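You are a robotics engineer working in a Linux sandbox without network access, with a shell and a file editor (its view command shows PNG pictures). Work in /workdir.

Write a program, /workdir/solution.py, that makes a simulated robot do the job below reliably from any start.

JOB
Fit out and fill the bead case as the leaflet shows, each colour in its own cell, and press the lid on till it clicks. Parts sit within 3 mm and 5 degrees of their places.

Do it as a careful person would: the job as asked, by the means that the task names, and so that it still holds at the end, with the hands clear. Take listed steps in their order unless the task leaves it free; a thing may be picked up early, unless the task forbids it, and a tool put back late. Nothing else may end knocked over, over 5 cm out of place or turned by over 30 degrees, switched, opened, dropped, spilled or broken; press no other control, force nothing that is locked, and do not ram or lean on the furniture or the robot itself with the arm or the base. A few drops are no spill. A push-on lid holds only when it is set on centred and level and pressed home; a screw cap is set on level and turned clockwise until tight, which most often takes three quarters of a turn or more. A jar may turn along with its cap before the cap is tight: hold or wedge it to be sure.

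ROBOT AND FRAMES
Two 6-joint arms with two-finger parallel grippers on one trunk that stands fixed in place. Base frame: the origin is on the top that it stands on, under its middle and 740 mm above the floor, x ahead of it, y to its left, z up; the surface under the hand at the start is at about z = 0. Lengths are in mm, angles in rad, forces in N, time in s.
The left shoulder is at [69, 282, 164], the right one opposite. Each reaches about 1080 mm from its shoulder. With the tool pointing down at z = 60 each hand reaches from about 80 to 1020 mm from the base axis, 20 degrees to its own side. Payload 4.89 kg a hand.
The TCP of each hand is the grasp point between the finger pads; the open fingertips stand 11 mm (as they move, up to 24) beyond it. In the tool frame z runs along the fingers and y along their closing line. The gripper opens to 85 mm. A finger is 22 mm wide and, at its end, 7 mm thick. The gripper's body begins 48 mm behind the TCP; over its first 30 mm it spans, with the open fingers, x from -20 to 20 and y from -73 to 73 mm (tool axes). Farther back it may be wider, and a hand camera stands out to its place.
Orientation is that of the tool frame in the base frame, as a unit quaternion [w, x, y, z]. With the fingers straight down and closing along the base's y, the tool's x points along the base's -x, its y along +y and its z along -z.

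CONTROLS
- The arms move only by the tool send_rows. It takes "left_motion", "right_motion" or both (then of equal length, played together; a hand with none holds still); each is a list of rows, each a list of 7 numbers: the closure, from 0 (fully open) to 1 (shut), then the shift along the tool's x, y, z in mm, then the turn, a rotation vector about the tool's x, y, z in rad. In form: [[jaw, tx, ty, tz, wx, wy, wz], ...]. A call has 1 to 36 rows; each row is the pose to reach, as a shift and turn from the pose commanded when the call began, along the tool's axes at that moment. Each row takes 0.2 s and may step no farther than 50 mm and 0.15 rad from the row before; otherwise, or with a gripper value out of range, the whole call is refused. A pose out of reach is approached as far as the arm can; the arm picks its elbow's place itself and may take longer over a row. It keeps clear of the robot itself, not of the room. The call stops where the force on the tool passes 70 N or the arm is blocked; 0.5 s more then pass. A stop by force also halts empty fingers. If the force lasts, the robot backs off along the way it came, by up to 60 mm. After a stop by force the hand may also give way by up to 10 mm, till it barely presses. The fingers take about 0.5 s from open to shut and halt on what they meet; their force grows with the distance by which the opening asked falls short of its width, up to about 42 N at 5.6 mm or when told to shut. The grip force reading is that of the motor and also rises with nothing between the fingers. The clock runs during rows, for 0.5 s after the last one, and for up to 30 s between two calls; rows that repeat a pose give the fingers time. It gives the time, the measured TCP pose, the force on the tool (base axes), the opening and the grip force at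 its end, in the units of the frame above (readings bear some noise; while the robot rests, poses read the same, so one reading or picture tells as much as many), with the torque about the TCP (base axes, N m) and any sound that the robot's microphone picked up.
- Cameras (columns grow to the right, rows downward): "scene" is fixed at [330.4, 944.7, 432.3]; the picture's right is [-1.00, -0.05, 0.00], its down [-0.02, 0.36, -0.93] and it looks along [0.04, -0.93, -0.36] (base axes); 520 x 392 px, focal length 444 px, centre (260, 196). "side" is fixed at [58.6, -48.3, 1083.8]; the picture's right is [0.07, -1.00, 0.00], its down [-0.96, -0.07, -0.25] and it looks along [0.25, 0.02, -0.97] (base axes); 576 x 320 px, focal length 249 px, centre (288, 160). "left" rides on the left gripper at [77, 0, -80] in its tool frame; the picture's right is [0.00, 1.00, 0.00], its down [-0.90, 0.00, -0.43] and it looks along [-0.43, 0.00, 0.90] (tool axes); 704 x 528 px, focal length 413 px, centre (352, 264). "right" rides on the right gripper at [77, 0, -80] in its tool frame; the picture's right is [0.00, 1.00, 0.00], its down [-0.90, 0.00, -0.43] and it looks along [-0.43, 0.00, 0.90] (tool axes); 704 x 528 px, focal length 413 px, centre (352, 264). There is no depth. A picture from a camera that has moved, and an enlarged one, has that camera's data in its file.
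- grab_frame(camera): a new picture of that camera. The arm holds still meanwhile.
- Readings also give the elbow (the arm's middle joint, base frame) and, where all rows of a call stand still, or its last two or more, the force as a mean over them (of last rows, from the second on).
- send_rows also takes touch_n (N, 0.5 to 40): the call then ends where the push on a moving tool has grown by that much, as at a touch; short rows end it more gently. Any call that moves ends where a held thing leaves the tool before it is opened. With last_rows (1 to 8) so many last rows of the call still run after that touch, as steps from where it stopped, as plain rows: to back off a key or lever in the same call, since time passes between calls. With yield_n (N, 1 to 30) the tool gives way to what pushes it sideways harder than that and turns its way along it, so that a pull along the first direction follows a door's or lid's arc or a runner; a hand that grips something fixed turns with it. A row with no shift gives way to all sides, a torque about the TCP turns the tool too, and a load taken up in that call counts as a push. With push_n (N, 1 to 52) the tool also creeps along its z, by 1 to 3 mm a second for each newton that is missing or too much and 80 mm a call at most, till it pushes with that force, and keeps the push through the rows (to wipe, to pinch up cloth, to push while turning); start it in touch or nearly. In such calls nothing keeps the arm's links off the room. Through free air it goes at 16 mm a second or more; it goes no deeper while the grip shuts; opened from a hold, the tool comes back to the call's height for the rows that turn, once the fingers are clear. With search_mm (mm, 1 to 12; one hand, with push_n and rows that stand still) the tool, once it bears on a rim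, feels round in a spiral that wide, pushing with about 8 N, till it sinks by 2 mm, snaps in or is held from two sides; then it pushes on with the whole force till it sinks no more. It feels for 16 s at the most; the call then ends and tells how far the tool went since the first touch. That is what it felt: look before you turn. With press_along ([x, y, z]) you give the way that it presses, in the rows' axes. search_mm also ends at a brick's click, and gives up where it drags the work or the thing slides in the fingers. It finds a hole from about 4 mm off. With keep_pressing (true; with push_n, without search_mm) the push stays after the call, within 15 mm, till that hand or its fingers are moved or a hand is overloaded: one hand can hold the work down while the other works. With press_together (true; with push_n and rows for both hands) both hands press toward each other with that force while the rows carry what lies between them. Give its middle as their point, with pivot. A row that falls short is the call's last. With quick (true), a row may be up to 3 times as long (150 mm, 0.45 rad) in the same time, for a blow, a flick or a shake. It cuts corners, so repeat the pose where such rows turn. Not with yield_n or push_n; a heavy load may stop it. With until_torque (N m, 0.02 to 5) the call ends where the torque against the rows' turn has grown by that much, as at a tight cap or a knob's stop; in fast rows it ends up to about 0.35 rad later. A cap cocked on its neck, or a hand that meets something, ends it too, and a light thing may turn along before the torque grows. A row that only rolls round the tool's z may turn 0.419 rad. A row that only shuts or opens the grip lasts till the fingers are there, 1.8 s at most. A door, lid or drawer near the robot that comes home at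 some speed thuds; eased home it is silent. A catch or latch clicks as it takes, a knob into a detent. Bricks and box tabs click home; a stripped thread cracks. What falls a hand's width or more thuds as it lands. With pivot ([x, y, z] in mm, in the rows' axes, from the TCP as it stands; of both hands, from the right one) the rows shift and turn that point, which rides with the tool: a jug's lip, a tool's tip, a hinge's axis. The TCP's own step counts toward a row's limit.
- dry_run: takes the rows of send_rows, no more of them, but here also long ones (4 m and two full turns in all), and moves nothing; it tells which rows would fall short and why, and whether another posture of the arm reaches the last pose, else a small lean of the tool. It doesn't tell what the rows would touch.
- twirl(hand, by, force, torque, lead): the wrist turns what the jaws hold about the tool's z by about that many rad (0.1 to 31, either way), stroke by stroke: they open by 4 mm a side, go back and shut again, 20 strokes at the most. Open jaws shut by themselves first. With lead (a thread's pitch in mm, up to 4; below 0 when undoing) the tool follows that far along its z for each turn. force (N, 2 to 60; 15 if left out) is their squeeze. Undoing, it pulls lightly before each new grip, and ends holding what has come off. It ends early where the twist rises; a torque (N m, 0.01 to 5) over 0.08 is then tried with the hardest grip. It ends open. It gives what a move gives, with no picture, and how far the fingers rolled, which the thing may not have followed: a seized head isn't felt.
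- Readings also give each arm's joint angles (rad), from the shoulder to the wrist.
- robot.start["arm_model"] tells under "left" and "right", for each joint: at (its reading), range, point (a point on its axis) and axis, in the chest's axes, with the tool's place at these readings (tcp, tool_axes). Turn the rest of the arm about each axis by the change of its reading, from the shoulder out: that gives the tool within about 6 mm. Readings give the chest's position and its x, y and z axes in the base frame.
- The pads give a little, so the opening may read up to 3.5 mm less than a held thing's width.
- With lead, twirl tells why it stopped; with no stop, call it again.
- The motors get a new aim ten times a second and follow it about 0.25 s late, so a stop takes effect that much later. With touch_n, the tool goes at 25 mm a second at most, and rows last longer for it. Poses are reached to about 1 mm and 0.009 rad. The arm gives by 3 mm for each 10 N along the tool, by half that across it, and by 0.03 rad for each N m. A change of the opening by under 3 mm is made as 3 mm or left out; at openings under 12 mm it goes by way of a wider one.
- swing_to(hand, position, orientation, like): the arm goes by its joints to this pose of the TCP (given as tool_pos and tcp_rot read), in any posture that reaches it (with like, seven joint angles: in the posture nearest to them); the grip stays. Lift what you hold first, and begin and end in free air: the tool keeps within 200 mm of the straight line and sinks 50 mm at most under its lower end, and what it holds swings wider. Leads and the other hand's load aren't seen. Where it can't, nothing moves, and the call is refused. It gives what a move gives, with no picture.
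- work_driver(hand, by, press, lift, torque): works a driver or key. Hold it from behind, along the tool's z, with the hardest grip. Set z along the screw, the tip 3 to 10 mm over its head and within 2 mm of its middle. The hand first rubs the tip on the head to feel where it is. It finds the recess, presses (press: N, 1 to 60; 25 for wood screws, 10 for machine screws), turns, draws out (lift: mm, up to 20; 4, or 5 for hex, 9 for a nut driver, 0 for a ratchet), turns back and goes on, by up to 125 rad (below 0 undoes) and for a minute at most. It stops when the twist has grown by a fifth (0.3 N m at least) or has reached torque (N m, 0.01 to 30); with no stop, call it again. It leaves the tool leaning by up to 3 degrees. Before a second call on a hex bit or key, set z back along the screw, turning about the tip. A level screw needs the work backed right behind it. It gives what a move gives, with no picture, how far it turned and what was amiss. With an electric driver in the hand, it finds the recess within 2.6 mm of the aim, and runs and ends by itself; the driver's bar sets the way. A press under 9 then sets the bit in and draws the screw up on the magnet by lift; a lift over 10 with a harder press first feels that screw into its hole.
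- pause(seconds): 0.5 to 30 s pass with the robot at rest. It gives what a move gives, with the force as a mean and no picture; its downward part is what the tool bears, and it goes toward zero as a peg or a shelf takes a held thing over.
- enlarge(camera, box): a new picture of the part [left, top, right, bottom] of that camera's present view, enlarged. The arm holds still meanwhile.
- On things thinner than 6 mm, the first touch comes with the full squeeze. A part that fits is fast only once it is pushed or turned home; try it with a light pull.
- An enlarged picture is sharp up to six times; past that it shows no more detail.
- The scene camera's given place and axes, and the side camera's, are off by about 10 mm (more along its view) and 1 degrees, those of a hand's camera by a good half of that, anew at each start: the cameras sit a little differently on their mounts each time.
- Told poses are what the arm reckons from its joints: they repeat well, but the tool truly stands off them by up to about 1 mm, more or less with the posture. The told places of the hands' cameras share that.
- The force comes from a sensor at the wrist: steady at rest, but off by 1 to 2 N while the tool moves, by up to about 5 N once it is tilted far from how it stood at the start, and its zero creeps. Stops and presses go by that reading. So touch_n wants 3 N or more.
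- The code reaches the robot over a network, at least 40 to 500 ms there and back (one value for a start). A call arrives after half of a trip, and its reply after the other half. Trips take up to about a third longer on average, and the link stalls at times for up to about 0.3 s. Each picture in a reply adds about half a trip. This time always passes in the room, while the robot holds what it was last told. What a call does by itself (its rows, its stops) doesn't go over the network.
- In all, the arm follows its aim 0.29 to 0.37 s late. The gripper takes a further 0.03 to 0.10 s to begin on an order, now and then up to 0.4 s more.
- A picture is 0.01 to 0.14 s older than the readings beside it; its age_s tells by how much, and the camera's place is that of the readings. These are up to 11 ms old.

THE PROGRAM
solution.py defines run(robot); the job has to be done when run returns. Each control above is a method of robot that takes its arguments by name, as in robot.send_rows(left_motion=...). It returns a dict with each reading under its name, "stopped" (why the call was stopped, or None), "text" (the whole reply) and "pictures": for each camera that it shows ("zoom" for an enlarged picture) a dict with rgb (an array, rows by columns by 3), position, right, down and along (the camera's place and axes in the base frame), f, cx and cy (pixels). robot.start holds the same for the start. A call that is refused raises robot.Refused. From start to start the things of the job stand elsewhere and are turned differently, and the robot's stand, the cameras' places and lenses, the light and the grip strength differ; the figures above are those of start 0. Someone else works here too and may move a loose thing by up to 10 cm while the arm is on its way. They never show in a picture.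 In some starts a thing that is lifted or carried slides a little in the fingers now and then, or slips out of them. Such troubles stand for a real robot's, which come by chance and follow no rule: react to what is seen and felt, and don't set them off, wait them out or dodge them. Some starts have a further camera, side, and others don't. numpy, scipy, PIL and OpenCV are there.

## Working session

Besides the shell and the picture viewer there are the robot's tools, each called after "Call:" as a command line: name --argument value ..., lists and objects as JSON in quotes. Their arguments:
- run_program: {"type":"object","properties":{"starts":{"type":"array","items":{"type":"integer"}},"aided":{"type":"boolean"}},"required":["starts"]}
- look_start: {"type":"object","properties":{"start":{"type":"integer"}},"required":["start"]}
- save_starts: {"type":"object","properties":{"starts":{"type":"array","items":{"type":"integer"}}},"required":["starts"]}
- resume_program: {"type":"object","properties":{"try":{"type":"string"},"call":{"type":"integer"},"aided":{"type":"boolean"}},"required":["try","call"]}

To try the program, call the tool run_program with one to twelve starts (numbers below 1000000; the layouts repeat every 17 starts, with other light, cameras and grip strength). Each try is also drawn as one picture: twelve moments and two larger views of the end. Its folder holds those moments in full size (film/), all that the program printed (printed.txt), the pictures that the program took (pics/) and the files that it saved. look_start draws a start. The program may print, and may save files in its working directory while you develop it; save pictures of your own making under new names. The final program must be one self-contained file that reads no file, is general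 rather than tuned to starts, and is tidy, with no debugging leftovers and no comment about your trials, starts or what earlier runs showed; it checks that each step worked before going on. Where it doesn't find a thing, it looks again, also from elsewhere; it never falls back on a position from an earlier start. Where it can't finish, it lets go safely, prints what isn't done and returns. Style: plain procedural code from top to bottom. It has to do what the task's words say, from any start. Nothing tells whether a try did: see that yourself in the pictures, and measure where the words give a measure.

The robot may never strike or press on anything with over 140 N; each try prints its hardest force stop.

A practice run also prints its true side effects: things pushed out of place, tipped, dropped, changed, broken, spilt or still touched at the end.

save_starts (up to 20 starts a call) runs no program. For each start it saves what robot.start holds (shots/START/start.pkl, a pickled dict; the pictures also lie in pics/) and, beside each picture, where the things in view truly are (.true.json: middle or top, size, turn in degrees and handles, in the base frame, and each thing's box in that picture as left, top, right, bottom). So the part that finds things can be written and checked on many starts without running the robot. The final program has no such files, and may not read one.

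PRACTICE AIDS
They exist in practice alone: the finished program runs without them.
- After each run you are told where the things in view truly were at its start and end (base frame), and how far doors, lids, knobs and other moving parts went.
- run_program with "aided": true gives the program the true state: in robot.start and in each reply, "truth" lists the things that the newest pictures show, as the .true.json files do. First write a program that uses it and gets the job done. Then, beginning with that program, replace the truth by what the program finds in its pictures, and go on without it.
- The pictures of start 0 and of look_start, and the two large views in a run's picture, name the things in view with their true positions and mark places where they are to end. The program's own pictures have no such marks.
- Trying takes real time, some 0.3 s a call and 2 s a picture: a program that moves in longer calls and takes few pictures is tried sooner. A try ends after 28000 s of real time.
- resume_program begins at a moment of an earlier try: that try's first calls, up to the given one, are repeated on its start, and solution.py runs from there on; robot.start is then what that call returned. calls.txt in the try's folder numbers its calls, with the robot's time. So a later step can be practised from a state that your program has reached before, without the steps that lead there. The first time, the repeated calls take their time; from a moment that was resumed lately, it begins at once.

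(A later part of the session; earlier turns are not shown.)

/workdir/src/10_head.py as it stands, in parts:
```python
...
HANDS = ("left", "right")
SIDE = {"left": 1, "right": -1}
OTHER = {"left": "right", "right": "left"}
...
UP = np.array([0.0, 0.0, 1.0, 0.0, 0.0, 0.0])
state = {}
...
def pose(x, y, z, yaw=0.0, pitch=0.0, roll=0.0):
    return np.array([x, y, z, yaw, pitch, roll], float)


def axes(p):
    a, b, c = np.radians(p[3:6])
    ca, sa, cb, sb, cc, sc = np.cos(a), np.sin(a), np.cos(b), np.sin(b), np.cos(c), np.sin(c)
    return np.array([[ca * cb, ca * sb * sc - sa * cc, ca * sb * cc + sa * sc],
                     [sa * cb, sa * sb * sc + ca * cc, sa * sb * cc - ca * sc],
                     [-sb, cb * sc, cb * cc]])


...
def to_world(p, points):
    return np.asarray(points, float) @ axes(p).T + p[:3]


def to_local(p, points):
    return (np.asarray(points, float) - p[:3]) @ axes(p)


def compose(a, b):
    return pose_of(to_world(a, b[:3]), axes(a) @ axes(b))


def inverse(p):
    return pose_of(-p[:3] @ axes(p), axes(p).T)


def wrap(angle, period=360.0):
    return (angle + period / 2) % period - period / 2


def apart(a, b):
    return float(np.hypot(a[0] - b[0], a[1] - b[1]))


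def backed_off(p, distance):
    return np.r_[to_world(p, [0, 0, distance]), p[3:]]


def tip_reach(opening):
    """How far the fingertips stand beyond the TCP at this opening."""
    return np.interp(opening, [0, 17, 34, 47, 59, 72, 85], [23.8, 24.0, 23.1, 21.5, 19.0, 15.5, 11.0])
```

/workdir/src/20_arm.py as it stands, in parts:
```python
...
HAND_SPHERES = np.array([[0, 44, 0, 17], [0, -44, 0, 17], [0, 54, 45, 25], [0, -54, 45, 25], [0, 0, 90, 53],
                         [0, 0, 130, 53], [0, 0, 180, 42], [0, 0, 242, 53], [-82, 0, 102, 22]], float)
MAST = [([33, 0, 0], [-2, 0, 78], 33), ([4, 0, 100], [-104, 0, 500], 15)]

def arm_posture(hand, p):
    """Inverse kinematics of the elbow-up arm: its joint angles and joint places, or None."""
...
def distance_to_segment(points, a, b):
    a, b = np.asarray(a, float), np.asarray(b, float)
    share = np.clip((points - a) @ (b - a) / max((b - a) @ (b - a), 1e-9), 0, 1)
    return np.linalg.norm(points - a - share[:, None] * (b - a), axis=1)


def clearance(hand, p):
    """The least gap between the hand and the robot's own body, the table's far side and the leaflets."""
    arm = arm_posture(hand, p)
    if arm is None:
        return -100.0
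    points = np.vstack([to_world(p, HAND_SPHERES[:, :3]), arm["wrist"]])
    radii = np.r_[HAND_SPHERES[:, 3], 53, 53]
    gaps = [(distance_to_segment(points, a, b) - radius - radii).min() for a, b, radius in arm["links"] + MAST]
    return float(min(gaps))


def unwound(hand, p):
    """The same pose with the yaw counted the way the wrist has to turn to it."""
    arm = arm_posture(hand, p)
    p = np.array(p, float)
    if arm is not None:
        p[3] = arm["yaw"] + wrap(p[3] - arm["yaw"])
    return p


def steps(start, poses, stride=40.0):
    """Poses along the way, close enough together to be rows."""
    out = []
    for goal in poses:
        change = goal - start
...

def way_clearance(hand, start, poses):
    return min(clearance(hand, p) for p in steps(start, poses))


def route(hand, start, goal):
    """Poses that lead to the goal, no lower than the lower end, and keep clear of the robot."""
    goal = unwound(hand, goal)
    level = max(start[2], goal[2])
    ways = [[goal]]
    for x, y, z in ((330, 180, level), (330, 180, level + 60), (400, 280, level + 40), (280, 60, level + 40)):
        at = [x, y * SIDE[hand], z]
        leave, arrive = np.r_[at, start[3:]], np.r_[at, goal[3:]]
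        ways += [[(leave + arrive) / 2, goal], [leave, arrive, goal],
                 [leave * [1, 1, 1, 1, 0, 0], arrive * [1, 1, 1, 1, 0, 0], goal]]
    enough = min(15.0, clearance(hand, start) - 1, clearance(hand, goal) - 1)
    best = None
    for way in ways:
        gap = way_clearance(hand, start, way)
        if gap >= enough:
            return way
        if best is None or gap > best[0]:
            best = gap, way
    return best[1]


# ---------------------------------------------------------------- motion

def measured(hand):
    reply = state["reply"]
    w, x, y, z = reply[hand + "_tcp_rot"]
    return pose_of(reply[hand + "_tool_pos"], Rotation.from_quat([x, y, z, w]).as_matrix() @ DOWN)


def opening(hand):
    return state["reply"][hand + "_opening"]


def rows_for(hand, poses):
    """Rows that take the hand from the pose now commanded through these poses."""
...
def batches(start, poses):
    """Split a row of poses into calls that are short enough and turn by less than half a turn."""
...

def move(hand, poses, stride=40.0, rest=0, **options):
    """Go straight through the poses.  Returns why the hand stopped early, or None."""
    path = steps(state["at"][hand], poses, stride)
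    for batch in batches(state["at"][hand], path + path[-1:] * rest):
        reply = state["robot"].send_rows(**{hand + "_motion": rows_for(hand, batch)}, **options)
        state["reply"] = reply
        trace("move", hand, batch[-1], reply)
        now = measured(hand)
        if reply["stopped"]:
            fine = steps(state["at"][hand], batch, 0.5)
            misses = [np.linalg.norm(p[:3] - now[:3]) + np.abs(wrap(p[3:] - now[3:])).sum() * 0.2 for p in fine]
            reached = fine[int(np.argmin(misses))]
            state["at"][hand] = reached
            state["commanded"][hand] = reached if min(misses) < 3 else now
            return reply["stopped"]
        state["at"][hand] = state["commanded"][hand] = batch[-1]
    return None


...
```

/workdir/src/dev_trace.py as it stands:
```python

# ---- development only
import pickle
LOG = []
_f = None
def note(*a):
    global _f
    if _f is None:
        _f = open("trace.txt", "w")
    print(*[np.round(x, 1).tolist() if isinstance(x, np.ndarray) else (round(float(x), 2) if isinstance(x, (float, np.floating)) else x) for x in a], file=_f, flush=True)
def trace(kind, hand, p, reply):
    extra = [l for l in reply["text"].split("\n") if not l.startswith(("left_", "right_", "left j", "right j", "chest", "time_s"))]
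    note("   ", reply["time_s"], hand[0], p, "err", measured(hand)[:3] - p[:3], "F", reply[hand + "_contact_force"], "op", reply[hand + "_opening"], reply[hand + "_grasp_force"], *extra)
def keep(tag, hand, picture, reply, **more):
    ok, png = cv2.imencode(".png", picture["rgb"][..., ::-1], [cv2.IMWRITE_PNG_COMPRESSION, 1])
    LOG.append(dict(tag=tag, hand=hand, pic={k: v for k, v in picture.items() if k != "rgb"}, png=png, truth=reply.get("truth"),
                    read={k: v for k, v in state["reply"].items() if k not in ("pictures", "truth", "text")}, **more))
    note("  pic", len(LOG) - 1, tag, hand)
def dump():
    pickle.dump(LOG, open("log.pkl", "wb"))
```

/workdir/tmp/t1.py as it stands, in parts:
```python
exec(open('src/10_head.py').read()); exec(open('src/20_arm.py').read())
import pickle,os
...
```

View /workdir/tmp/a.png

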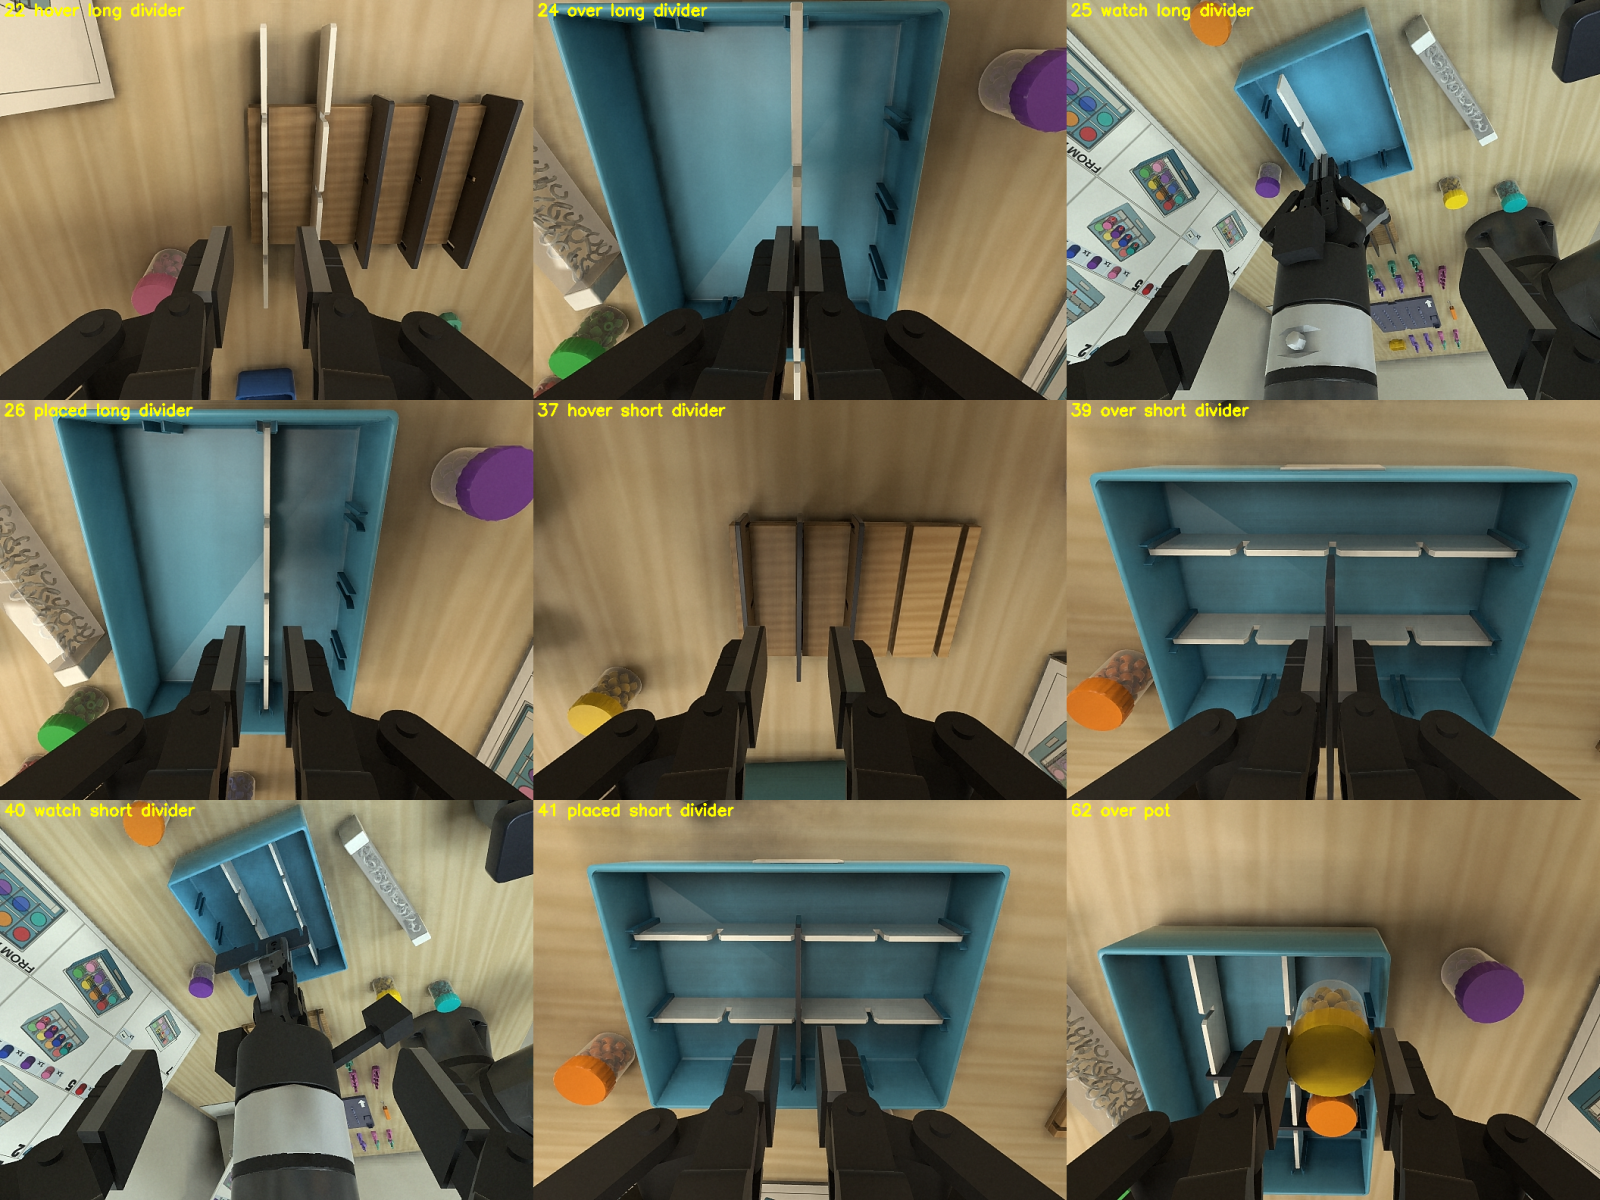

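```bash
cd /workdir && python3 - <<'E'
s=open('src/20_arm.py').read()
a=s.index('def clearance'); b=s.index('def unwound')
s=s[:a]+'''def clearance(hand, p):
    """The least gap between the hand and the robot's own body, with the other arm where it stands."""
    arm = arm_posture(hand, p)
    if arm is None:
        return -100.0
    other = arm_posture(OTHER[hand], parked(OTHER[hand]))
    points = np.vstack([to_world(p, HAND_SPHERES[:, :3]), arm["wrist"]])
    radii = np.r_[HAND_SPHERES[:, 3], 53, 53]
    links = arm["links"] + other["links"] + MAST
    return float(min((distance_to_segment(points, a, b) - radius - radii).min() for a, b, radius in links))


def room(p):
    """The least gap between the hand and the leaflets, which lean back along the table's far side."""
    points = to_world(p, HAND_SPHERES[:, :3])
    slope = (LEAFLET_FOOT - points[:, 0]) * 0.8 + points[:, 2] * 0.6
    return float((np.maximum(slope, points[:, 2] - LEAFLET_TOP) - HAND_SPHERES[:, 3]).min())


def parked(hand):
    return pose(400, 480 * SIDE[hand], 340)


'''+s[b:]
s=s.replace('''MAST = [''','''LEAFLET_FOOT, LEAFLET_TOP = 530.0, 250.0
MAST = [''')
a=s.index('def route'); b=s.index('# ---------------------------------------------------------------- motion')
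s=s[:a]+'''def routes(hand, start, goal):
    """Ways to the goal that go no lower than their lower end, the plainest of the clear ones first."""
    level = max(start[2], goal[2])
    ways = [[goal]]
    for x, y, z in ((330, 150, level), (330, 150, level + 70), (400, 250, level + 40), (280, 30, level + 40),
                    (380, 100, max(level, 260))):
        at = [x, y * SIDE[hand], z]
        leave, arrive = np.r_[at, start[3:]], np.r_[at, goal[3:]]
        ways += [[(leave + arrive) / 2, goal], [leave, arrive, goal],
                 [leave, leave * [1, 1, 1, 1, 0, 0], arrive * [1, 1, 1, 1, 0, 0], arrive, goal]]
    enough = min(15.0, clearance(hand, start) - 4, clearance(hand, goal) - 4)
    spare = min(20.0, room(start) - 4, room(goal) - 4)
    rest = []
    for way in ways:
        path = steps(start, way)
        lack = max(enough - min(clearance(hand, p) for p in path), spare - min(room(p) for p in path))
        if lack <= 0:
            yield way
        else:
            rest.append((lack, way))
    for lack, way in sorted(rest, key=lambda entry: entry[0])[:3]:
        if lack < 20:
            yield way


'''+s[b:]
a=s.index('def way_clearance'); b=s.index('def routes')
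s=s[:a]+s[b:]
a=s.index('def move(')
s=s[:a]+'''def resync(hand):
    """Take the pose where the hand stands as the commanded one."""
    now = measured(hand)
    now[3] = state["at"][hand][3] + wrap(now[3] - state["at"][hand][3])
    state["commanded"][hand] = now
    state["at"][hand] = unwound(hand, now)


def move(hand, poses, stride=40.0, rest=0, **options):
    """Go straight through the poses.  Returns why the hand stopped early, or None."""
    path = steps(state["at"][hand], poses, stride)
    for batch in batches(state["at"][hand], path + path[-1:] * rest):
        reply = state["robot"].send_rows(**{hand + "_motion": rows_for(hand, batch)}, **options)
        state["reply"] = reply
        trace("move", hand, batch[-1], reply)
        now = measured(hand)
        if reply["stopped"]:
            fine = steps(state["at"][hand], batch, 0.5)
            misses = [np.linalg.norm(p[:3] - now[:3]) + np.abs(wrap(p[3:] - now[3:])).sum() * 0.2 for p in fine]
            state["at"][hand] = state["commanded"][hand] = fine[int(np.argmin(misses))]
            if min(misses) > 3:
                resync(hand)
            return reply["stopped"]
        state["at"][hand] = state["commanded"][hand] = batch[-1]
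        if "out of reach" in reply["text"]:
            resync(hand)
            return "out of reach"
    return None


def settle(hand, goal):
    """Go to a pose in free air and take out what the arm falls short of it."""
    stop = move(hand, [goal], rest=1)
    for _ in range(2):
        error = compose(inverse(goal), measured(hand))
        if stop or (np.abs(error[:3]).max() < 0.55 and np.abs(error[3:]).max() < 0.35):
            break
        state["commanded"][hand] = measured(hand)
        stop = move(hand, [goal], rest=1)
    return stop


def in_reach(hand, poses):
    """Ask the robot whether it could go through these poses."""
    path = steps(state["at"][hand], poses, 60.0)
    picks = np.unique(np.linspace(0, len(path) - 1, min(len(path), 36)).round().astype(int))
    try:
        reply = state["robot"].dry_run(**{hand + "_motion": rows_for(hand, [path[i] for i in picks])})
    except state["robot"].Refused as refusal:
        note("DRY refused", refusal)
        return False
    if "short" in reply["text"]:
        note("DRY", poses[-1], reply["text"][:200])
    return "short" not in reply["text"]


def travel(hand, goal, stride=40.0):
    """Go through free air to a pose above the things on the table.  Returns why not, or None."""
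    goal = unwound(hand, goal)
    for way in routes(hand, state["at"][hand], goal):
        if in_reach(hand, way):
            return move(hand, way, stride, rest=1)
    return "no way"


def grip(hand, width):
    state["jaw"][hand] = width
    return move(hand, [state["at"][hand]], rest=2)


def park(hand):
    if np.abs(state["at"][hand] - parked(hand)).max() > 5:
        rise = 200 - state["at"][hand][2]
        if rise > 0 and clearance(hand, state["at"][hand] + UP * rise) > 10:
            move(hand, [state["at"][hand] + UP * rise])
        travel(hand, parked(hand))
'''
open('src/20_arm.py','w').write(s)
E
cat > src/aided_main.py <<'E'


def things_of(r):
    t = r.get("truth")
    return t["things"] if isinstance(t, dict) else (t or [])

WORLD = {}
def snap(hand, tag, **more):
    r = state["robot"].grab_frame(camera=hand)
    keep(tag, hand, r["pictures"][hand], r, **more)
    return things_of(r)

def tpose(t):
    return pose(t["centre"][0], t["centre"][1], t["centre"][2], t["yaw"])

def nearest(things, name, p):
    c = [t for t in things if t["name"] == name]
    return min(c, key=lambda t: np.linalg.norm(np.array(t["centre"]) - p[:3])) if c else None

def aim(target, yaw, pitch, dist, roll=0.0, lift=0.15):
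    p = pose(0, 0, 0, yaw, pitch, roll); R = axes(p)
    along = R @ [0.43, 0, -0.903]; down = R @ [0.903, 0, 0.43]
    p[:3] = np.array(target) - along * dist + down * dist * lift - R @ [-77, 0, 80]
    return p

def report(hand, name, things, tag, g):
    want = compose(measured(hand), inverse(g))
    t = nearest(things, name, want)
    d = to_local(measured(hand), t["centre"]) - inverse(g)[:3]
    note("HELD", tag, name, d, "yaw", wrap(t["yaw"] - want[3], 180), "tilt", t["tilt"], t["centre"], "op", opening(hand))
    return t, d

def grasps(name, t):
    out = []
    if name == "bead pot":
        for pitch in (0, -20, 20, -35, 35, -50, 50):
            for yaw in range(-180, 180, 15):
                g = backed_off(pose(0, 0, 21 - (5 if pitch else 0), yaw - t[3], pitch), tip_reach(33) - 9 - (4 if pitch else 0))
                out.append((abs(pitch) + (40 if pitch else 0), g))
        return out
    for flip in (0, 180):
        if name == "long divider": out.append((0, pose(0, 0, 23.9, flip)))
        if name == "short divider":
            for pitch in (0, -15, 15): out.append((abs(pitch) * 2, backed_off(pose(-21.5, 0, 0, flip, pitch), 23.9)))
        if name == "clip box":
            for pitch in (0, -15, 15, -30, 30): out.append((abs(pitch) * 2, backed_off(pose(0, 0, 10, flip, pitch), 24)))
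        if name == "case lid": out.append((0, pose(0, 0, 19 - 16 + 24, flip)))
    return out

def effort(hand, p, back=60):
    gap = min(clearance(hand, p), clearance(hand, backed_off(p, back)))
    if gap < 4: return 1e4
    p = unwound(hand, p)
    return max(0, 25 - gap) * 1.5 + max(0, 30 - room(p)) * 0.7 + 0.06 * abs(p[3] + 25 * SIDE[hand]) + 0.06 * max(0, -p[1] * SIDE[hand])

def choose(name, t, goals):
    best = []
    for hand in HANDS:
        for cost, g in grasps(name, t):
            a = compose(t, g)
            c = cost + effort(hand, a) + (0 if hand == state.get("last") else 3)
            if c > 1e3: continue
            if name == "bead pot":
                best.append((c, hand, g, None)); continue
            for k, goal in enumerate(goals):
                best.append((c + effort(hand, compose(goal, g) + UP * 15), hand, g, k))
    return sorted(best, key=lambda b: b[0])

def run(robot):
    state.update(robot=robot, reply=robot.start, jaw={h: 85 for h in HANDS})
    state["commanded"] = {h: measured(h) for h in HANDS}
    state["at"] = {h: measured(h) * [1, 1, 1, 0, 0, 0] for h in HANDS}
    try:
        job(robot)
    except Exception:
        import traceback; traceback.print_exc(); note(traceback.format_exc())
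    dump()

def case_of(things):
    c = tpose(nearest(things, "bead case", np.zeros(3))); c[2] = 0
    return c

OPEN = {"long divider": 24, "short divider": 24, "bead pot": 52, "clip box": 42, "case lid": 40}
def pick(name, t, goals):
    for attempt in range(4):
        for c, h, g, k in choose(name, t, goals)[:8]:
            park(OTHER[h]) if name == "bead pot" or True else None
            a = unwound(h, compose(t, g))
            state["jaw"][h] = OPEN[name]
            hover = backed_off(a, 75)
            if travel(h, hover) is None and in_reach(h, [a, a + UP * 12]): break
        else:
            note("NO GRASP"); return None
        state["last"] = h
        note("grasp", h, c, a, clearance(h, a))
        th = snap(h, "hover " + name); t2 = nearest(th, name, t)
        if apart(tpose(t2), t) > 4 or abs(wrap(t2["yaw"] - t[3])) > 4:
            note("MOVED", name, t, tpose(t2)); t = tpose(t2); continue
        t = tpose(t2); a = unwound(h, compose(t, g))
        settle(h, backed_off(a, 28)); 
        th = snap(h, "near " + name); t2 = nearest(th, name, t)
        if apart(tpose(t2), t) > 4:
            note("MOVED LATE", name, t, tpose(t2)); t = tpose(t2); move(h, [hover]); continue
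        stop = move(h, [a], touch_n=8); grip(h, 0)
        report(h, name, snap(h, "gripped " + name), "gripped", g)
        if opening(h) < 1.5:
            note("MISSED", stop); grip(h, OPEN[name]); move(h, [hover]); t = tpose(nearest(snap(h, "missed"), name, t)); continue
        return h, g, k, a
    return None

def carried(h, name, g, tag):
    th = snap(h, tag + " " + name)
    t, d = report(h, name, th, tag, g)
    return th, t, d

def lost(h, name, t):
    note("LOST", name, t)
    state["jaw"][h] = 85
    for yaw in (0, -70 * SIDE[h]):
        travel(h, aim([t["centre"][0], t["centre"][1], 10], yaw, 20, 260)); t = nearest(snap(h, "lost " + name), name, tpose(t))
    note("LIES", name, t)
    print("LOST", name, t["centre"], t["tilt"])
    return t

def put(name, t, slot, flips, T):
    for attempt in range(3):
        case = state["case"]
        got = pick(name, t, [compose(case, pose(*slot[:3], slot[3] + f)) for f in flips])
        if not got: print("NOT PICKED", name); return
        h, g, k, a = got
        move(h, [a + UP * 12], stride=8)
        if name == "bead pot" and abs(g[4]) > 1:
            move(h, [backed_off(a, 60) + UP * 25])
            options = []
            for spot in [(x, y * SIDE[h]) for x in (220, 260, 180, 300, 340) for y in (150, 190, 110, 230, 60, 0)]:
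                free = min(np.linalg.norm(np.maximum(np.abs(to_local(tpose(o), [spot[0], spot[1], 0])[:2]) - np.array(o["size"][:2]) / 2, 0)) for o in T)
                if free < 50: continue
                for yaw in range(-180, 180, 30):
                    e = compose(pose(spot[0], spot[1], 21, yaw), g)
                    options.append((effort(h, e) + 0.1 * abs(unwound(h, e)[3] - a[3]) + effort(h, pose(spot[0], spot[1], 56)) - min(free, 90) * 0.3, e, spot))
            for _, e, spot in sorted(options, key=lambda o: o[0])[:6]:
                e = unwound(h, e)
                if travel(h, e + UP * 62) is None: break
            th, t2, d = carried(h, name, g, "staging")
            if opening(h) < 20:
                t2 = lost(h, name, t2)
                if t2["tilt"] > 5: return
            else:
                move(h, [e - UP * 3], stride=5, touch_n=4); grip(h, 52); move(h, [backed_off(e, 70)])
                t2 = nearest(snap(h, "staged"), name, pose(spot[0], spot[1], 21))
            t = tpose(t2); continue
        rise = {"long divider": 62, "short divider": 62, "bead pot": 64, "clip box": 64, "case lid": 64}[name]
        stop = move(h, [a + UP * rise], rest=1)
        th, t2, d = carried(h, name, g, "lifted")
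        if np.linalg.norm(d) < 25:
            if name == "bead pot":
                yaw = min((wrap(case[3] + f) for f in (0, 180)), key=lambda y: effort(h, pose(*to_world(case, [slot[0], slot[1], 60]), y)))
                turn = yaw - g[3] - case[3]
            else:
                turn = slot[3] + flips[k]
            place = lambda case: unwound(h, compose(compose(case, pose(*slot[:3], turn)), g))
            up = 14 if name == "case lid" else 56
            stop = travel(h, place(case) + UP * (up + 4))
            if stop: note("TRAVEL", stop)
            th, t2, d = carried(h, name, g, "over")
        if np.linalg.norm(d) >= 25:
            t2 = lost(h, name, t2)
            if t2["tilt"] > 5 or apart(tpose(t2), case) < 100: return
            t = tpose(t2); continue
        if apart(case_of(th), case) > 4:
            note("CASE MOVED", case, case_of(th)); case = state["case"] = case_of(th)
            travel(h, place(case) + UP * (up + 4)); th, t2, d = carried(h, name, g, "over")
        case = state["case"] = case_of(th)
        b = place(case)
        shift = axes(b) @ (d * (np.abs(d) > 1.2)); b = b - np.r_[shift, 0, 0, 0]
        settle(h, b + UP * up)
        th, t2, d = carried(h, name, g, "set")
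        if "divider" in name:
            stop = move(h, [b - UP * 2], stride=4, touch_n=10); note("INSERT", name, "left", measured(h)[2] - b[2]); release = 14
        elif name == "case lid":
            move(h, [b - UP * 3], stride=2, touch_n=5); note("LID touch", measured(h)[2] - b[2]); snap(h, "touch lid")
            for i in range(8):
                move(h, [state["at"][h] - UP * 2], rest=1); note("LID", measured(h)[2] - b[2], nearest(things_of(state["reply"]), name, b))
                if "click" in state["reply"]["text"] and i > 5: break
            move(h, [b + UP]); release = 40
        else:
            tip = b[2] - tip_reach(opening(h))
            lift = max(0, 53.5 - tip) if slot[1] > 0 or name == "clip box" else -2
            move(h, [b + UP * lift], stride=4, touch_n=5); release = opening(h) + 4.5
            note("DOWN", name, measured(h)[2] - b[2])
        before = nearest(snap(h, "down " + name), name, compose(b, inverse(g)))
        grip(h, release); move(h, [b + UP * 80]); th = snap(h, "placed " + name)
        t2 = nearest(th, name, compose(b, inverse(g))); case = state["case"] = case_of(th)
        note("PLACED", name, slot, "err", to_local(case, t2["centre"]) - slot[:3], "before", to_local(case, before["centre"]) - slot[:3], "tilt", t2["tilt"], "yaw", wrap(t2["yaw"] - case[3] - slot[3], 180))
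        return

def job(robot):
    T = things_of(robot.start)
    for h in HANDS:
        move(h, [state["at"][h] * [1, 1, 0, 1, 1, 1] + UP * 345])
    for h in HANDS: park(h)
    case = state["case"] = case_of(T)
    for h in ("right", "left"):
        s = SIDE[h]
        for p in [pose(440, 330 * s, 340, 0, 20), pose(440, 80 * s, 340, 0, 20), pose(300, 40 * s, 340, 0, 30), pose(330, 230 * s, 330, 0, 40), pose(340, 230 * s, 190, 0, 60)]:
            travel(h, p); th = snap(h, "survey")
            if len(th) >= len(T): T = th
        case = state["case"] = case_of(T)
        for yaw, pitch, dist in [(0, 25, 300), (0, -15, 260), (-80, 0, 240), (-150, 5, 260), (-80, 35, 250), (70, 0, 240)]:
            travel(h, aim([case[0], case[1], 40], yaw * s, pitch, dist)); th = snap(h, "cal")
            if len(th) >= len(T): T = th
        if h == "left":
            travel(h, pose(500, 0, 330, 0, -25)); snap(h, "leaflet")
        else: park(h)
    note("things", len(T))
    state["case"] = case_of(T)
    named = lambda name: [tpose(t) for t in T if t["name"] == name]
    for t, y in zip(named("long divider"), (17, -34)):
        note("== long", t); put("long divider", t, (0, y, 19, 0), (0, 180), T)
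    for t, x in zip(named("short divider")[::-1], (-45, 0, 45)):
        note("== short", t); put("short divider", t, (x, 13.1, 19, 90), (0,), T)
    cells = [(-68, 43), (-22.5, 43), (22.5, 43), (68, 43), (-68, -8.5), (-22.5, -8.5), (22.5, -8.5), (68, -8.5)]
    for t, cell in zip(named("bead pot"), cells):
        note("== pot", t, cell); put("bead pot", t, (*cell, 25, 0), (0,), T)
    for t in named("clip box"):
        note("== clip", t); put("clip box", t, (0, -54.5, 24, 0), (0, 180), T)
    h = state["last"]; travel(h, aim([*state["case"][:2], 40], 0, 25, 260)); snap(h, "filled")
    for t in named("case lid"):
        note("== lid", t); put("case lid", t, (0, 0, 63, 0), (0, 180), T)
    h = state["last"]; travel(h, aim([*state["case"][:2], 40], 0, 25, 260)); snap(h, "closed")
    park(h)
E
cat src/10_head.py src/20_arm.py src/dev_trace.py src/aided_main.py > solution.py && python3 -c "import ast;ast.parse(open('solution.py').read())"; grep -E "^--- |bead pot|clip box|case lid" tmp/layouts.txt | grep -v "^---" | awk -F'[][,]' '{if ($2>490) print}' | head -20
```

```text
       bead pot [494.0, -28.0, 21.0] [34.0, 34.0, 42.0] 143.0
       bead pot [555.0, 320.0, 21.0] [34.0, 34.0, 42.0] -14.0
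       bead pot [496.0, 284.0, 21.0] [34.0, 34.0, 42.0] -13.0
       bead pot [507.0, 290.0, 21.0] [34.0, 34.0, 42.0] 69.0
```

Call:
run_program --starts '[5,1]' --aided true

```text
start 5: the program ran to its end; ended at 598 s after 543 calls; force stops 0; side effects: none; picture: runs/011_start5/film.png
truly, at the start (base frame, mm): bead case middle [271.0, 49.0, 26.0], turned -88.0 degrees; long divider middle [397.0, 315.0, 19.0], turned -92.0 degrees; long divider middle [364.0, 316.0, 19.0], turned -92.0 degrees; short divider middle [265.0, 319.0, 19.0], turned -92.0 degrees; short divider middle [298.0, 318.0, 19.0], turned -92.0 degrees; short divider middle [331.0, 317.0, 19.0], turned -92.0 degrees; bead pot middle [78.0, -157.0, 21.0], turned -91.0 degrees; bead pot middle [336.0, -92.0, 21.0], turned -5.0 degrees; bead pot middle [150.0, 240.0, 21.0], turned 93.0 degrees; bead pot middle [143.0, -70.0, 21.0], turned 109.0 degrees; bead pot middle [67.0, 280.0, 21.0], turned 88.0 degrees; bead pot middle [269.0, -171.0, 21.0], turned -56.0 degrees; bead pot middle [398.0, 116.0, 21.0], turned -112.0 degrees; bead pot middle [473.0, 388.0, 21.0], turned 148.0 degrees; clip box middle [135.0, 60.0, 20.0], turned 112.0 degrees; case lid middle [302.0, -319.0, 19.0], turned 177.0 degrees
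truly, at the end (base frame, mm): bead case middle [268.0, 48.0, 26.0], turned -88.0 degrees; long divider middle [285.0, 49.0, 19.0], turned -88.0 degrees; long divider middle [234.0, 47.0, 19.0], turned -88.0 degrees; short divider middle [283.0, 4.0, 19.0], turned 2.0 degrees; short divider middle [281.0, 49.0, 19.0], turned 2.0 degrees; short divider middle [279.0, 93.0, 19.0], turned 2.0 degrees; bead pot middle [309.0, 117.0, 25.0], turned -32.0 degrees; bead pot middle [310.0, 73.0, 25.0], turned 59.0 degrees; bead pot middle [312.0, 27.0, 25.0], turned 36.0 degrees; bead pot middle [314.0, -18.0, 25.0], turned 171.0 degrees; bead pot middle [257.0, 115.0, 25.0], turned 16.0 degrees; bead pot middle [259.0, 71.0, 25.0], turned 6.0 degrees; bead pot middle [261.0, 26.0, 25.0], turned -169.0 degrees; bead pot middle [261.0, -21.0, 25.0], turned 90.0 degrees; clip box middle [213.0, 46.0, 24.0], turned 92.0 degrees; case lid middle [268.0, 48.0, 63.0], turned -88.0 degrees
LOST bead pot [228.0, 194.0, 21.0] 0

start 1: the program ran to its end; ended at 554 s after 540 calls; force stops 0; side effects: none; picture: runs/011_start1/film.png
truly, at the start (base frame, mm): bead case middle [370.0, 51.0, 26.0], turned -84.0 degrees; long divider middle [451.0, 260.0, 19.0], turned -105.0 degrees; long divider middle [419.0, 268.0, 19.0], turned -105.0 degrees; short divider middle [323.0, 294.0, 19.0], turned -105.0 degrees; short divider middle [355.0, 286.0, 19.0], turned -105.0 degrees; short divider middle [387.0, 277.0, 19.0], turned -105.0 degrees; bead pot middle [161.0, -278.0, 21.0], turned -66.0 degrees; bead pot middle [494.0, -28.0, 21.0], turned 143.0 degrees; bead pot middle [359.0, 391.0, 21.0], turned -81.0 degrees; bead pot middle [229.0,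 -288.0, 21.0], turned -134.0 degrees; bead pot middle [249.0, 62.0, 21.0], turned 125.0 degrees; bead pot middle [226.0, -56.0, 21.0], turned 163.0 degrees; bead pot middle [234.0, 261.0, 21.0], turned 98.0 degrees; bead pot middle [227.0, 368.0, 21.0], turned 18.0 degrees; clip box middle [134.0, 207.0, 20.0], turned -52.0 degrees; case lid middle [418.0, -183.0, 19.0], turned -100.0 degrees
truly, at the end (base frame, mm): bead case middle [368.0, 49.0, 26.0], turned -84.0 degrees; long divider middle [385.0, 51.0, 19.0], turned -84.0 degrees; long divider middle [334.0, 46.0, 19.0], turned -84.0 degrees; short divider middle [387.0, 6.0, 19.0], turned 6.0 degrees; short divider middle [381.0, 51.0, 19.0], turned 6.0 degrees; short divider middle [376.0, 95.0, 19.0], turned 6.0 degrees; bead pot middle [402.0, 124.0, 25.0], turned 3.0 degrees; bead pot middle [407.0, 78.0, 25.0], turned -141.0 degrees; bead pot middle [413.0, 32.0, 25.0], turned -141.0 degrees; bead pot middle [417.0, -13.0, 25.0], turned -96.0 degrees; bead pot middle [352.0, 116.0, 25.0], turned 71.0 degrees; bead pot middle [357.0, 71.0, 25.0], turned -131.0 degrees; bead pot middle [362.0, 27.0, 25.0], turned 43.0 degrees; bead pot middle [367.0, -20.0, 25.0], turned -24.0 degrees; clip box middle [316.0, 44.0, 24.0], turned -84.0 degrees; case lid middle [368.0, 49.0, 63.0], turned -84.0 degrees
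```

```bash
cd /workdir; grep -E "^(PLACED|LOST|LIES|MOVED|CASE|MISSED|INSERT|LID|DRY|NO |TRAVEL|DOWN)" runs/011_start5/trace.txt | cut -c1-200; grep -n -B12 -A3 "^LOST" runs/011_start5/trace.txt | cut -c1-260
```

```text
INSERT long divider left 0.1
PLACED long divider (0, 17, 19, 0) err [0.6, 1.0, 0.0] before [0.6, 1.0, 0.0] tilt 0 yaw 0.0
INSERT long divider left 0.1
PLACED long divider (0, -34, 19, 0) err [0.8, 1.0, 0.0] before [0.8, 1.0, 0.0] tilt 0 yaw 0.0
INSERT short divider left 0.2
PLACED short divider (-45, 13.1, 19, 90) err [0.4, -0.5, 0.0] before [0.4, -0.5, 0.0] tilt 0 yaw 0.0
INSERT short divider left 0.3
PLACED short divider (0, 13.1, 19, 90) err [0.5, -0.1, 0.0] before [0.5, -0.1, 0.0] tilt 0 yaw 0.0
INSERT short divider left -0.29
PLACED short divider (45, 13.1, 19, 90) err [0.5, 0.3, 0.0] before [0.5, 0.3, 0.0] tilt 0 yaw 0.0
DOWN bead pot 16.15
PLACED bead pot (-68, 43, 25, 0) err [0.5, 0.4, 0.0] before [0.5, 0.4, 16.0] tilt 0 yaw 56.0
DOWN bead pot 16.35
PLACED bead pot (-22.5, 43, 25, 0) err [-0.0, -0.2, 0.0] before [-0.0, -0.2, 16.0] tilt 0 yaw -34.0
DOWN bead pot 17.45
PLACED bead pot (22.5, 43, 25, 0) err [0.0, 0.2, 0.0] before [0.0, 0.2, 17.0] tilt 0 yaw -56.0
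DOWN bead pot 17.05
PLACED bead pot (68, 43, 25, 0) err [0.6, 0.6, 0.0] before [0.5, -0.4, 17.0] tilt 0 yaw 79.0
TRAVEL stopped in row 5 (left hand): the held thing left the tool; the commanded pose is now the measured one
LOST bead pot {'name': 'bead pot', 'centre': [228.0, 194.0, 21.0], 'size': [34.0, 34.0, 42.0], 'yaw': 74.0, 'tilt': 0, 'foot_top_z': [0.0, 42.0]}
LIES bead pot {'name': 'bead pot', 'centre': [228.0, 194.0, 21.0], 'size': [34.0, 34.0, 42.0], 'yaw': 74.0, 'tilt': 0, 'foot_top_z': [0.0, 42.0]}
DOWN bead pot -0.25
PLACED bead pot (-68, -8.5, 25, 0) err [0.7, -0.2, 0.0] before [0.7, -0.2, 0.0] tilt 0 yaw -76.0
DOWN bead pot -0.35
PLACED bead pot (-22.5, -8.5, 25, 0) err [-0.8, 0.3, 0.0] before [-0.8, 0.3, 0.0] tilt 0 yaw -86.0
DOWN bead pot 0.05
PLACED bead pot (22.5, -8.5, 25, 0) err [-0.8, 0.7, 0.0] before [-0.8, 0.7, 0.0] tilt 0 yaw -81.0
DOWN bead pot 1.05
PLACED bead pot (68, -8.5, 25, 0) err [0.7, -0.9, 0.0] before [0.7, -0.9, 0.0] tilt 0 yaw -2.0
DOWN clip box 19.0
PLACED clip box (0, -54.5, 24, 0) err [0.1, -0.5, 0.0] before [0.1, -0.5, 19.0] tilt 0 yaw 0.0
LID touch 2.0
LID 1.9 {'name': 'case lid', 'centre': [269.0, 48.0, 64.0], 'size': [193.0, 149.0, 38.0], 'yaw': -88.0, 'tilt': 0, 'foot_top_z': [45.0, 83.0]}
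LID 1.8 {'name': 'case lid', 'centre': [269.0, 48.0, 64.0], 'size': [193.0, 149.0, 38.0], 'yaw': -88.0, 'tilt': 0, 'foot_top_z': [45.0, 83.0]}
LID 1.8 {'name': 'case lid', 'centre': [269.0, 48.0, 64.0], 'size': [193.0, 149.0, 38.0], 'yaw': -88.0, 'tilt': 0, 'foot_top_z': [45.0, 83.0]}
LID 1.7 {'name': 'case lid', 'centre': [269.0, 48.0, 64.0], 'size': [193.0, 149.0, 38.0], 'yaw': -88.0, 'tilt': 0, 'foot_top_z': [45.0, 83.0]}
LID 0.7 {'name': 'case lid', 'centre': [269.0, 48.0, 63.0], 'size': [193.0, 149.0, 38.0], 'yaw': -88.0, 'tilt': 0, 'foot_top_z': [44.0, 82.0]}
LID 0.7 {'name': 'case lid', 'centre': [269.0, 48.0, 63.0], 'size': [193.0, 149.0, 38.0], 'yaw': -88.0, 'tilt': 0, 'foot_top_z': [44.0, 82.0]}
LID 0.6 {'name': 'case lid', 'centre': [269.0, 48.0, 63.0], 'size': [193.0, 149.0, 38.0], 'yaw': -88.0, 'tilt': 0, 'foot_top_z': [44.0, 82.0]}
LID 0.6 {'name': 'case lid', 'centre': [269.0, 48.0, 63.0], 'size': [193.0, 149.0, 38.0], 'yaw': -88.0, 'tilt': 0, 'foot_top_z': [44.0, 82.0]}
PLACED case lid (0, 0, 63, 0) err [0.0, 0.0, 0.0] before [0.0, 0.0, 0.0] tilt 0 yaw 0.0
372-    394.5 l [221.0, 230.0, 56.2, -30.0, 0.0, 0.0] err [-0.7, 0.2, -0.1] F [0.0, 0.5, -0.4] op 51.5 0.0
373-    396.2 l [221.0, 230.0, 56.2, -30.0, 0.0, 0.0] err [-0.7, 0.1, 0.2] F [0.1, 0.5, 0.0] op 33.5 44.8
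374-  pic 107 gripped bead pot left
375-HELD gripped bead pot [0.6, 0.3, -0.2] yaw 0.13 tilt 0 [221.0, 230.0, 21.0] op 33.5
376-    397.7 l [221.0, 230.0, 68.2, -30.0, 0.0, 0.0] err [-1.0, 0.1, -0.4] F [-0.2, -0.3, -1.1] op 33.5 45.2
377-    399.0 l [221.0, 230.0, 120.2, -30.0, 0.0, 0.0] err [-0.6, 0.0, -0.1] F [0.5, 0.2, -1.2] op 33.5 44.5
378-  pic 108 lifted bead pot left
379-HELD lifted bead pot [0.5, 0.4, 0.1] yaw 0.13 tilt 0 [221.0, 230.0, 85.0] op 33.5
380-    400.9 l [258.1, 115.7, 120.2, -88.0, 0.0, 0.0] err [-16.4, 50.7, -0.6] F [-0.8, 0.4, -1.6] op 0.0 36.5 stopped in row 5 (left hand): the held thing left the tool; the commanded pose is now the measured one
381-TRAVEL stopped in row 5 (left hand): the held thing left the tool; the commanded pose is now the measured one
382-  pic 109 over bead pot left
383-HELD over bead pot [-30.2, 0.8, -63.6] yaw 16.42 tilt 0 [228.0, 194.0, 21.0] op 0.0
384:LOST bead pot {'name': 'bead pot', 'centre': [228.0, 194.0, 21.0], 'size': [34.0, 34.0, 42.0], 'yaw': 74.0, 'tilt': 0, 'foot_top_z': [0.0, 42.0]}
385-    404.5 l [287.1, 194.0, 171.1, -0.0, 20.0, 0.0] err [0.9, -0.1, -0.7] F [-1.6, -0.8, -1.0] op 85.2 0.0
386-  pic 110 lost bead pot left
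387-    407.8 l [248.2, 138.5, 171.1, -70.0, 20.0, 0.0] err [0.2, -0.2, -1.1] F [-0.7, -0.1, 0.4] op 85.2 0.1
```

```bash
cd /workdir && grep -E "^HELD" runs/011_start5/trace.txt | awk '{print}' | cut -c6-90 | sed 's/bead //; s/divider/d/' | awk '{printf "%s\n",$0}' | grep -v "^set" | cut -c1-62 | paste - - - | head -30; grep -A14 "^LID touch" runs/011_start1/trace.txt | cut -c1-200 | grep -v "^LID"
```

```text
gripped long d [-0.3, 0.5, -0.0] yaw -0.05 tilt 0 [397.0, 315.	lifted long d [-0.1, 0.1, 0.2] yaw -0.06 tilt 0 [396.0, 315.0,	over long d [-0.1, 0.4, 0.4] yaw 0.22 tilt 0 [287.0, 50.0, 80.
gripped long d [0.6, -0.2, -0.1] yaw -0.06 tilt 0 [364.0, 316.	lifted long d [0.3, -0.4, -0.0] yaw -0.06 tilt 0 [364.0, 316.0	over long d [0.5, 0.5, -0.3] yaw 0.22 tilt 0 [236.0, 48.0, 79.
gripped short d [-0.4, 0.2, -0.5] yaw 0.27 tilt 0 [331.0, 317.	lifted short d [-0.5, 0.2, -0.1] yaw 0.27 tilt 0 [331.0, 317.0	over short d [0.2, 0.2, -0.6] yaw 0.17 tilt 1 [280.0, 93.0, 79
gripped short d [0.3, 0.2, -0.2] yaw -0.22 tilt 0 [299.0, 318.	lifted short d [0.2, -0.2, 0.6] yaw -0.22 tilt 0 [298.0, 318.0	over short d [0.3, 0.3, -0.3] yaw 0.05 tilt 0 [283.0, 49.0, 78
gripped short d [-0.6, -0.2, 0.3] yaw 0.33 tilt 0 [265.0, 319.	lifted short d [-0.8, 0.3, 0.6] yaw 0.39 tilt 0 [265.0, 319.0,	over short d [-0.9, 0.5, 0.0] yaw 0.27 tilt 0 [281.0, 3.0, 78.
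gripped pot [-0.5, -0.0, 0.1] yaw 0.34 tilt 0 [78.0, -157.0, 2	lifted pot [0.1, 0.1, 0.5] yaw 0.34 tilt 0 [78.0, -157.0, 85.0	over pot [0.1, 0.2, 0.1] yaw 0.05 tilt 0 [310.0, 117.0, 84.0] 
gripped pot [0.3, 0.2, -0.3] yaw -0.02 tilt 0 [336.0, -92.0, 2	lifted pot [1.0, 0.1, -0.3] yaw -0.02 tilt 1 [336.0, -92.0, 84	over pot [0.3, -0.1, -0.5] yaw -0.27 tilt 1 [311.0, 72.0, 84.0
gripped pot [0.8, 0.2, -0.1] yaw -0.08 tilt 0 [151.0, 240.0, 2	staging pot [0.6, 0.2, 0.4] yaw 0.02 tilt 0 [221.0, 230.0, 83.	gripped pot [-0.5, -0.3, -0.3] yaw 0.13 tilt 0 [221.0, 230.0, 
lifted pot [-0.1, -0.0, -0.8] yaw 0.13 tilt 0 [222.0, 230.0, 8	over pot [-0.4, -0.0, -0.0] yaw 0.06 tilt 0 [313.0, 27.0, 85.0	gripped pot [-0.4, -0.2, -0.3] yaw -0.16 tilt 0 [143.0, -70.0,
lifted pot [0.1, -0.1, -0.4] yaw -0.16 tilt 0 [143.0, -70.0, 8	over pot [-0.5, 0.5, -0.5] yaw -0.62 tilt 0 [314.0, -19.0, 85.	gripped pot [-0.8, 0.3, -0.3] yaw -0.3 tilt 0 [67.0, 280.0, 21
staging pot [-0.3, 0.3, -0.9] yaw -0.06 tilt 0 [220.0, 231.0, 	gripped pot [0.6, 0.3, -0.2] yaw 0.13 tilt 0 [221.0, 230.0, 21	lifted pot [0.5, 0.4, 0.1] yaw 0.13 tilt 0 [221.0, 230.0, 85.0
over pot [-30.2, 0.8, -63.6] yaw 16.42 tilt 0 [228.0, 194.0, 2	gripped pot [0.4, -0.2, 0.3] yaw -0.09 tilt 0 [228.0, 194.0, 2	lifted pot [0.8, 0.5, 0.5] yaw -0.09 tilt 0 [229.0, 194.0, 85.
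over pot [0.7, -0.1, -0.0] yaw 0.06 tilt 0 [258.0, 115.0, 84.0	gripped pot [1.0, 0.2, 0.5] yaw 0.09 tilt 0 [269.0, -170.0, 21	lifted pot [0.7, 0.4, 0.4] yaw 0.09 tilt 0 [269.0, -170.0, 85.
over pot [0.1, 0.0, 0.5] yaw 0.06 tilt 0 [260.0, 71.0, 85.0] o	gripped pot [-0.1, -0.2, 0.1] yaw 1.02 tilt 0 [398.0, 116.0, 2	lifted pot [-0.4, -0.1, -0.4] yaw 1.02 tilt 0 [398.0, 116.0, 8
over pot [-0.0, 0.1, 0.7] yaw 1.22 tilt 0 [261.0, 25.0, 85.0] 	gripped pot [0.1, 0.6, -1.0] yaw -0.2 tilt 0 [473.0, 389.0, 21	lifted pot [0.1, 0.7, -0.6] yaw -0.2 tilt 0 [473.0, 389.0, 85.
over pot [0.5, 0.7, -0.5] yaw -0.43 tilt 0 [265.0, -22.0, 84.0	gripped clip box [0.0, -0.1, -0.4] yaw 0.24 tilt 0 [134.0, 60.	lifted clip box [0.5, 0.1, -0.2] yaw 0.24 tilt 0 [135.0, 60.0,
over clip box [-0.0, 0.4, -0.6] yaw -0.11 tilt 0 [215.0, 46.0,	gripped case lid [0.1, -0.0, -0.6] yaw -0.25 tilt 0 [302.0, -3	lifted case lid [-0.5, -0.2, -1.2] yaw -0.25 tilt 0 [302.0, -3
over case lid [-0.4, -0.6, -0.5] yaw -0.11 tilt 0 [268.0, 48.0		
  pic 157 touch lid right
    533.4 r [368.0, 50.0, 89.2, 96.0, 0.0, 0.0] err [0.4, 0.6, 2.2] F [-0.5, -0.6, 5.2] op 14.0 22.7
    534.5 r [368.0, 50.0, 87.2, 96.0, 0.0, 0.0] err [0.6, 0.8, 4.0] F [-1.1, -1.3, 9.8] op 14.0 22.9
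    535.6 r [368.0, 50.0, 85.2, 96.0, 0.0, 0.0] err [0.7, 0.8, 6.0] F [-1.5, 0.3, 14.3] op 14.0 23.5
    536.7 r [368.0, 50.0, 83.2, 96.0, 0.0, 0.0] err [0.8, 0.8, 8.0] F [-1.9, -0.3, 17.0] op 14.0 22.4
    537.7 r [368.0, 50.0, 81.2, 96.0, 0.0, 0.0] err [0.5, 0.6, 9.0] F [-4.0, -1.1, 19.7] op 14.0 23.1 heard: snap
    538.8 r [368.0, 50.0, 79.2, 96.0, 0.0, 0.0] err [0.6, 0.6, 11.0] F [-3.5, -1.6, 24.3] op 14.0 23.1
    539.9 r [368.0, 50.0, 77.2, 96.0, 0.0, 0.0] err [0.7, 0.5, 12.3] F [-4.6, -2.3, 28.0] op 14.0 22.7
```

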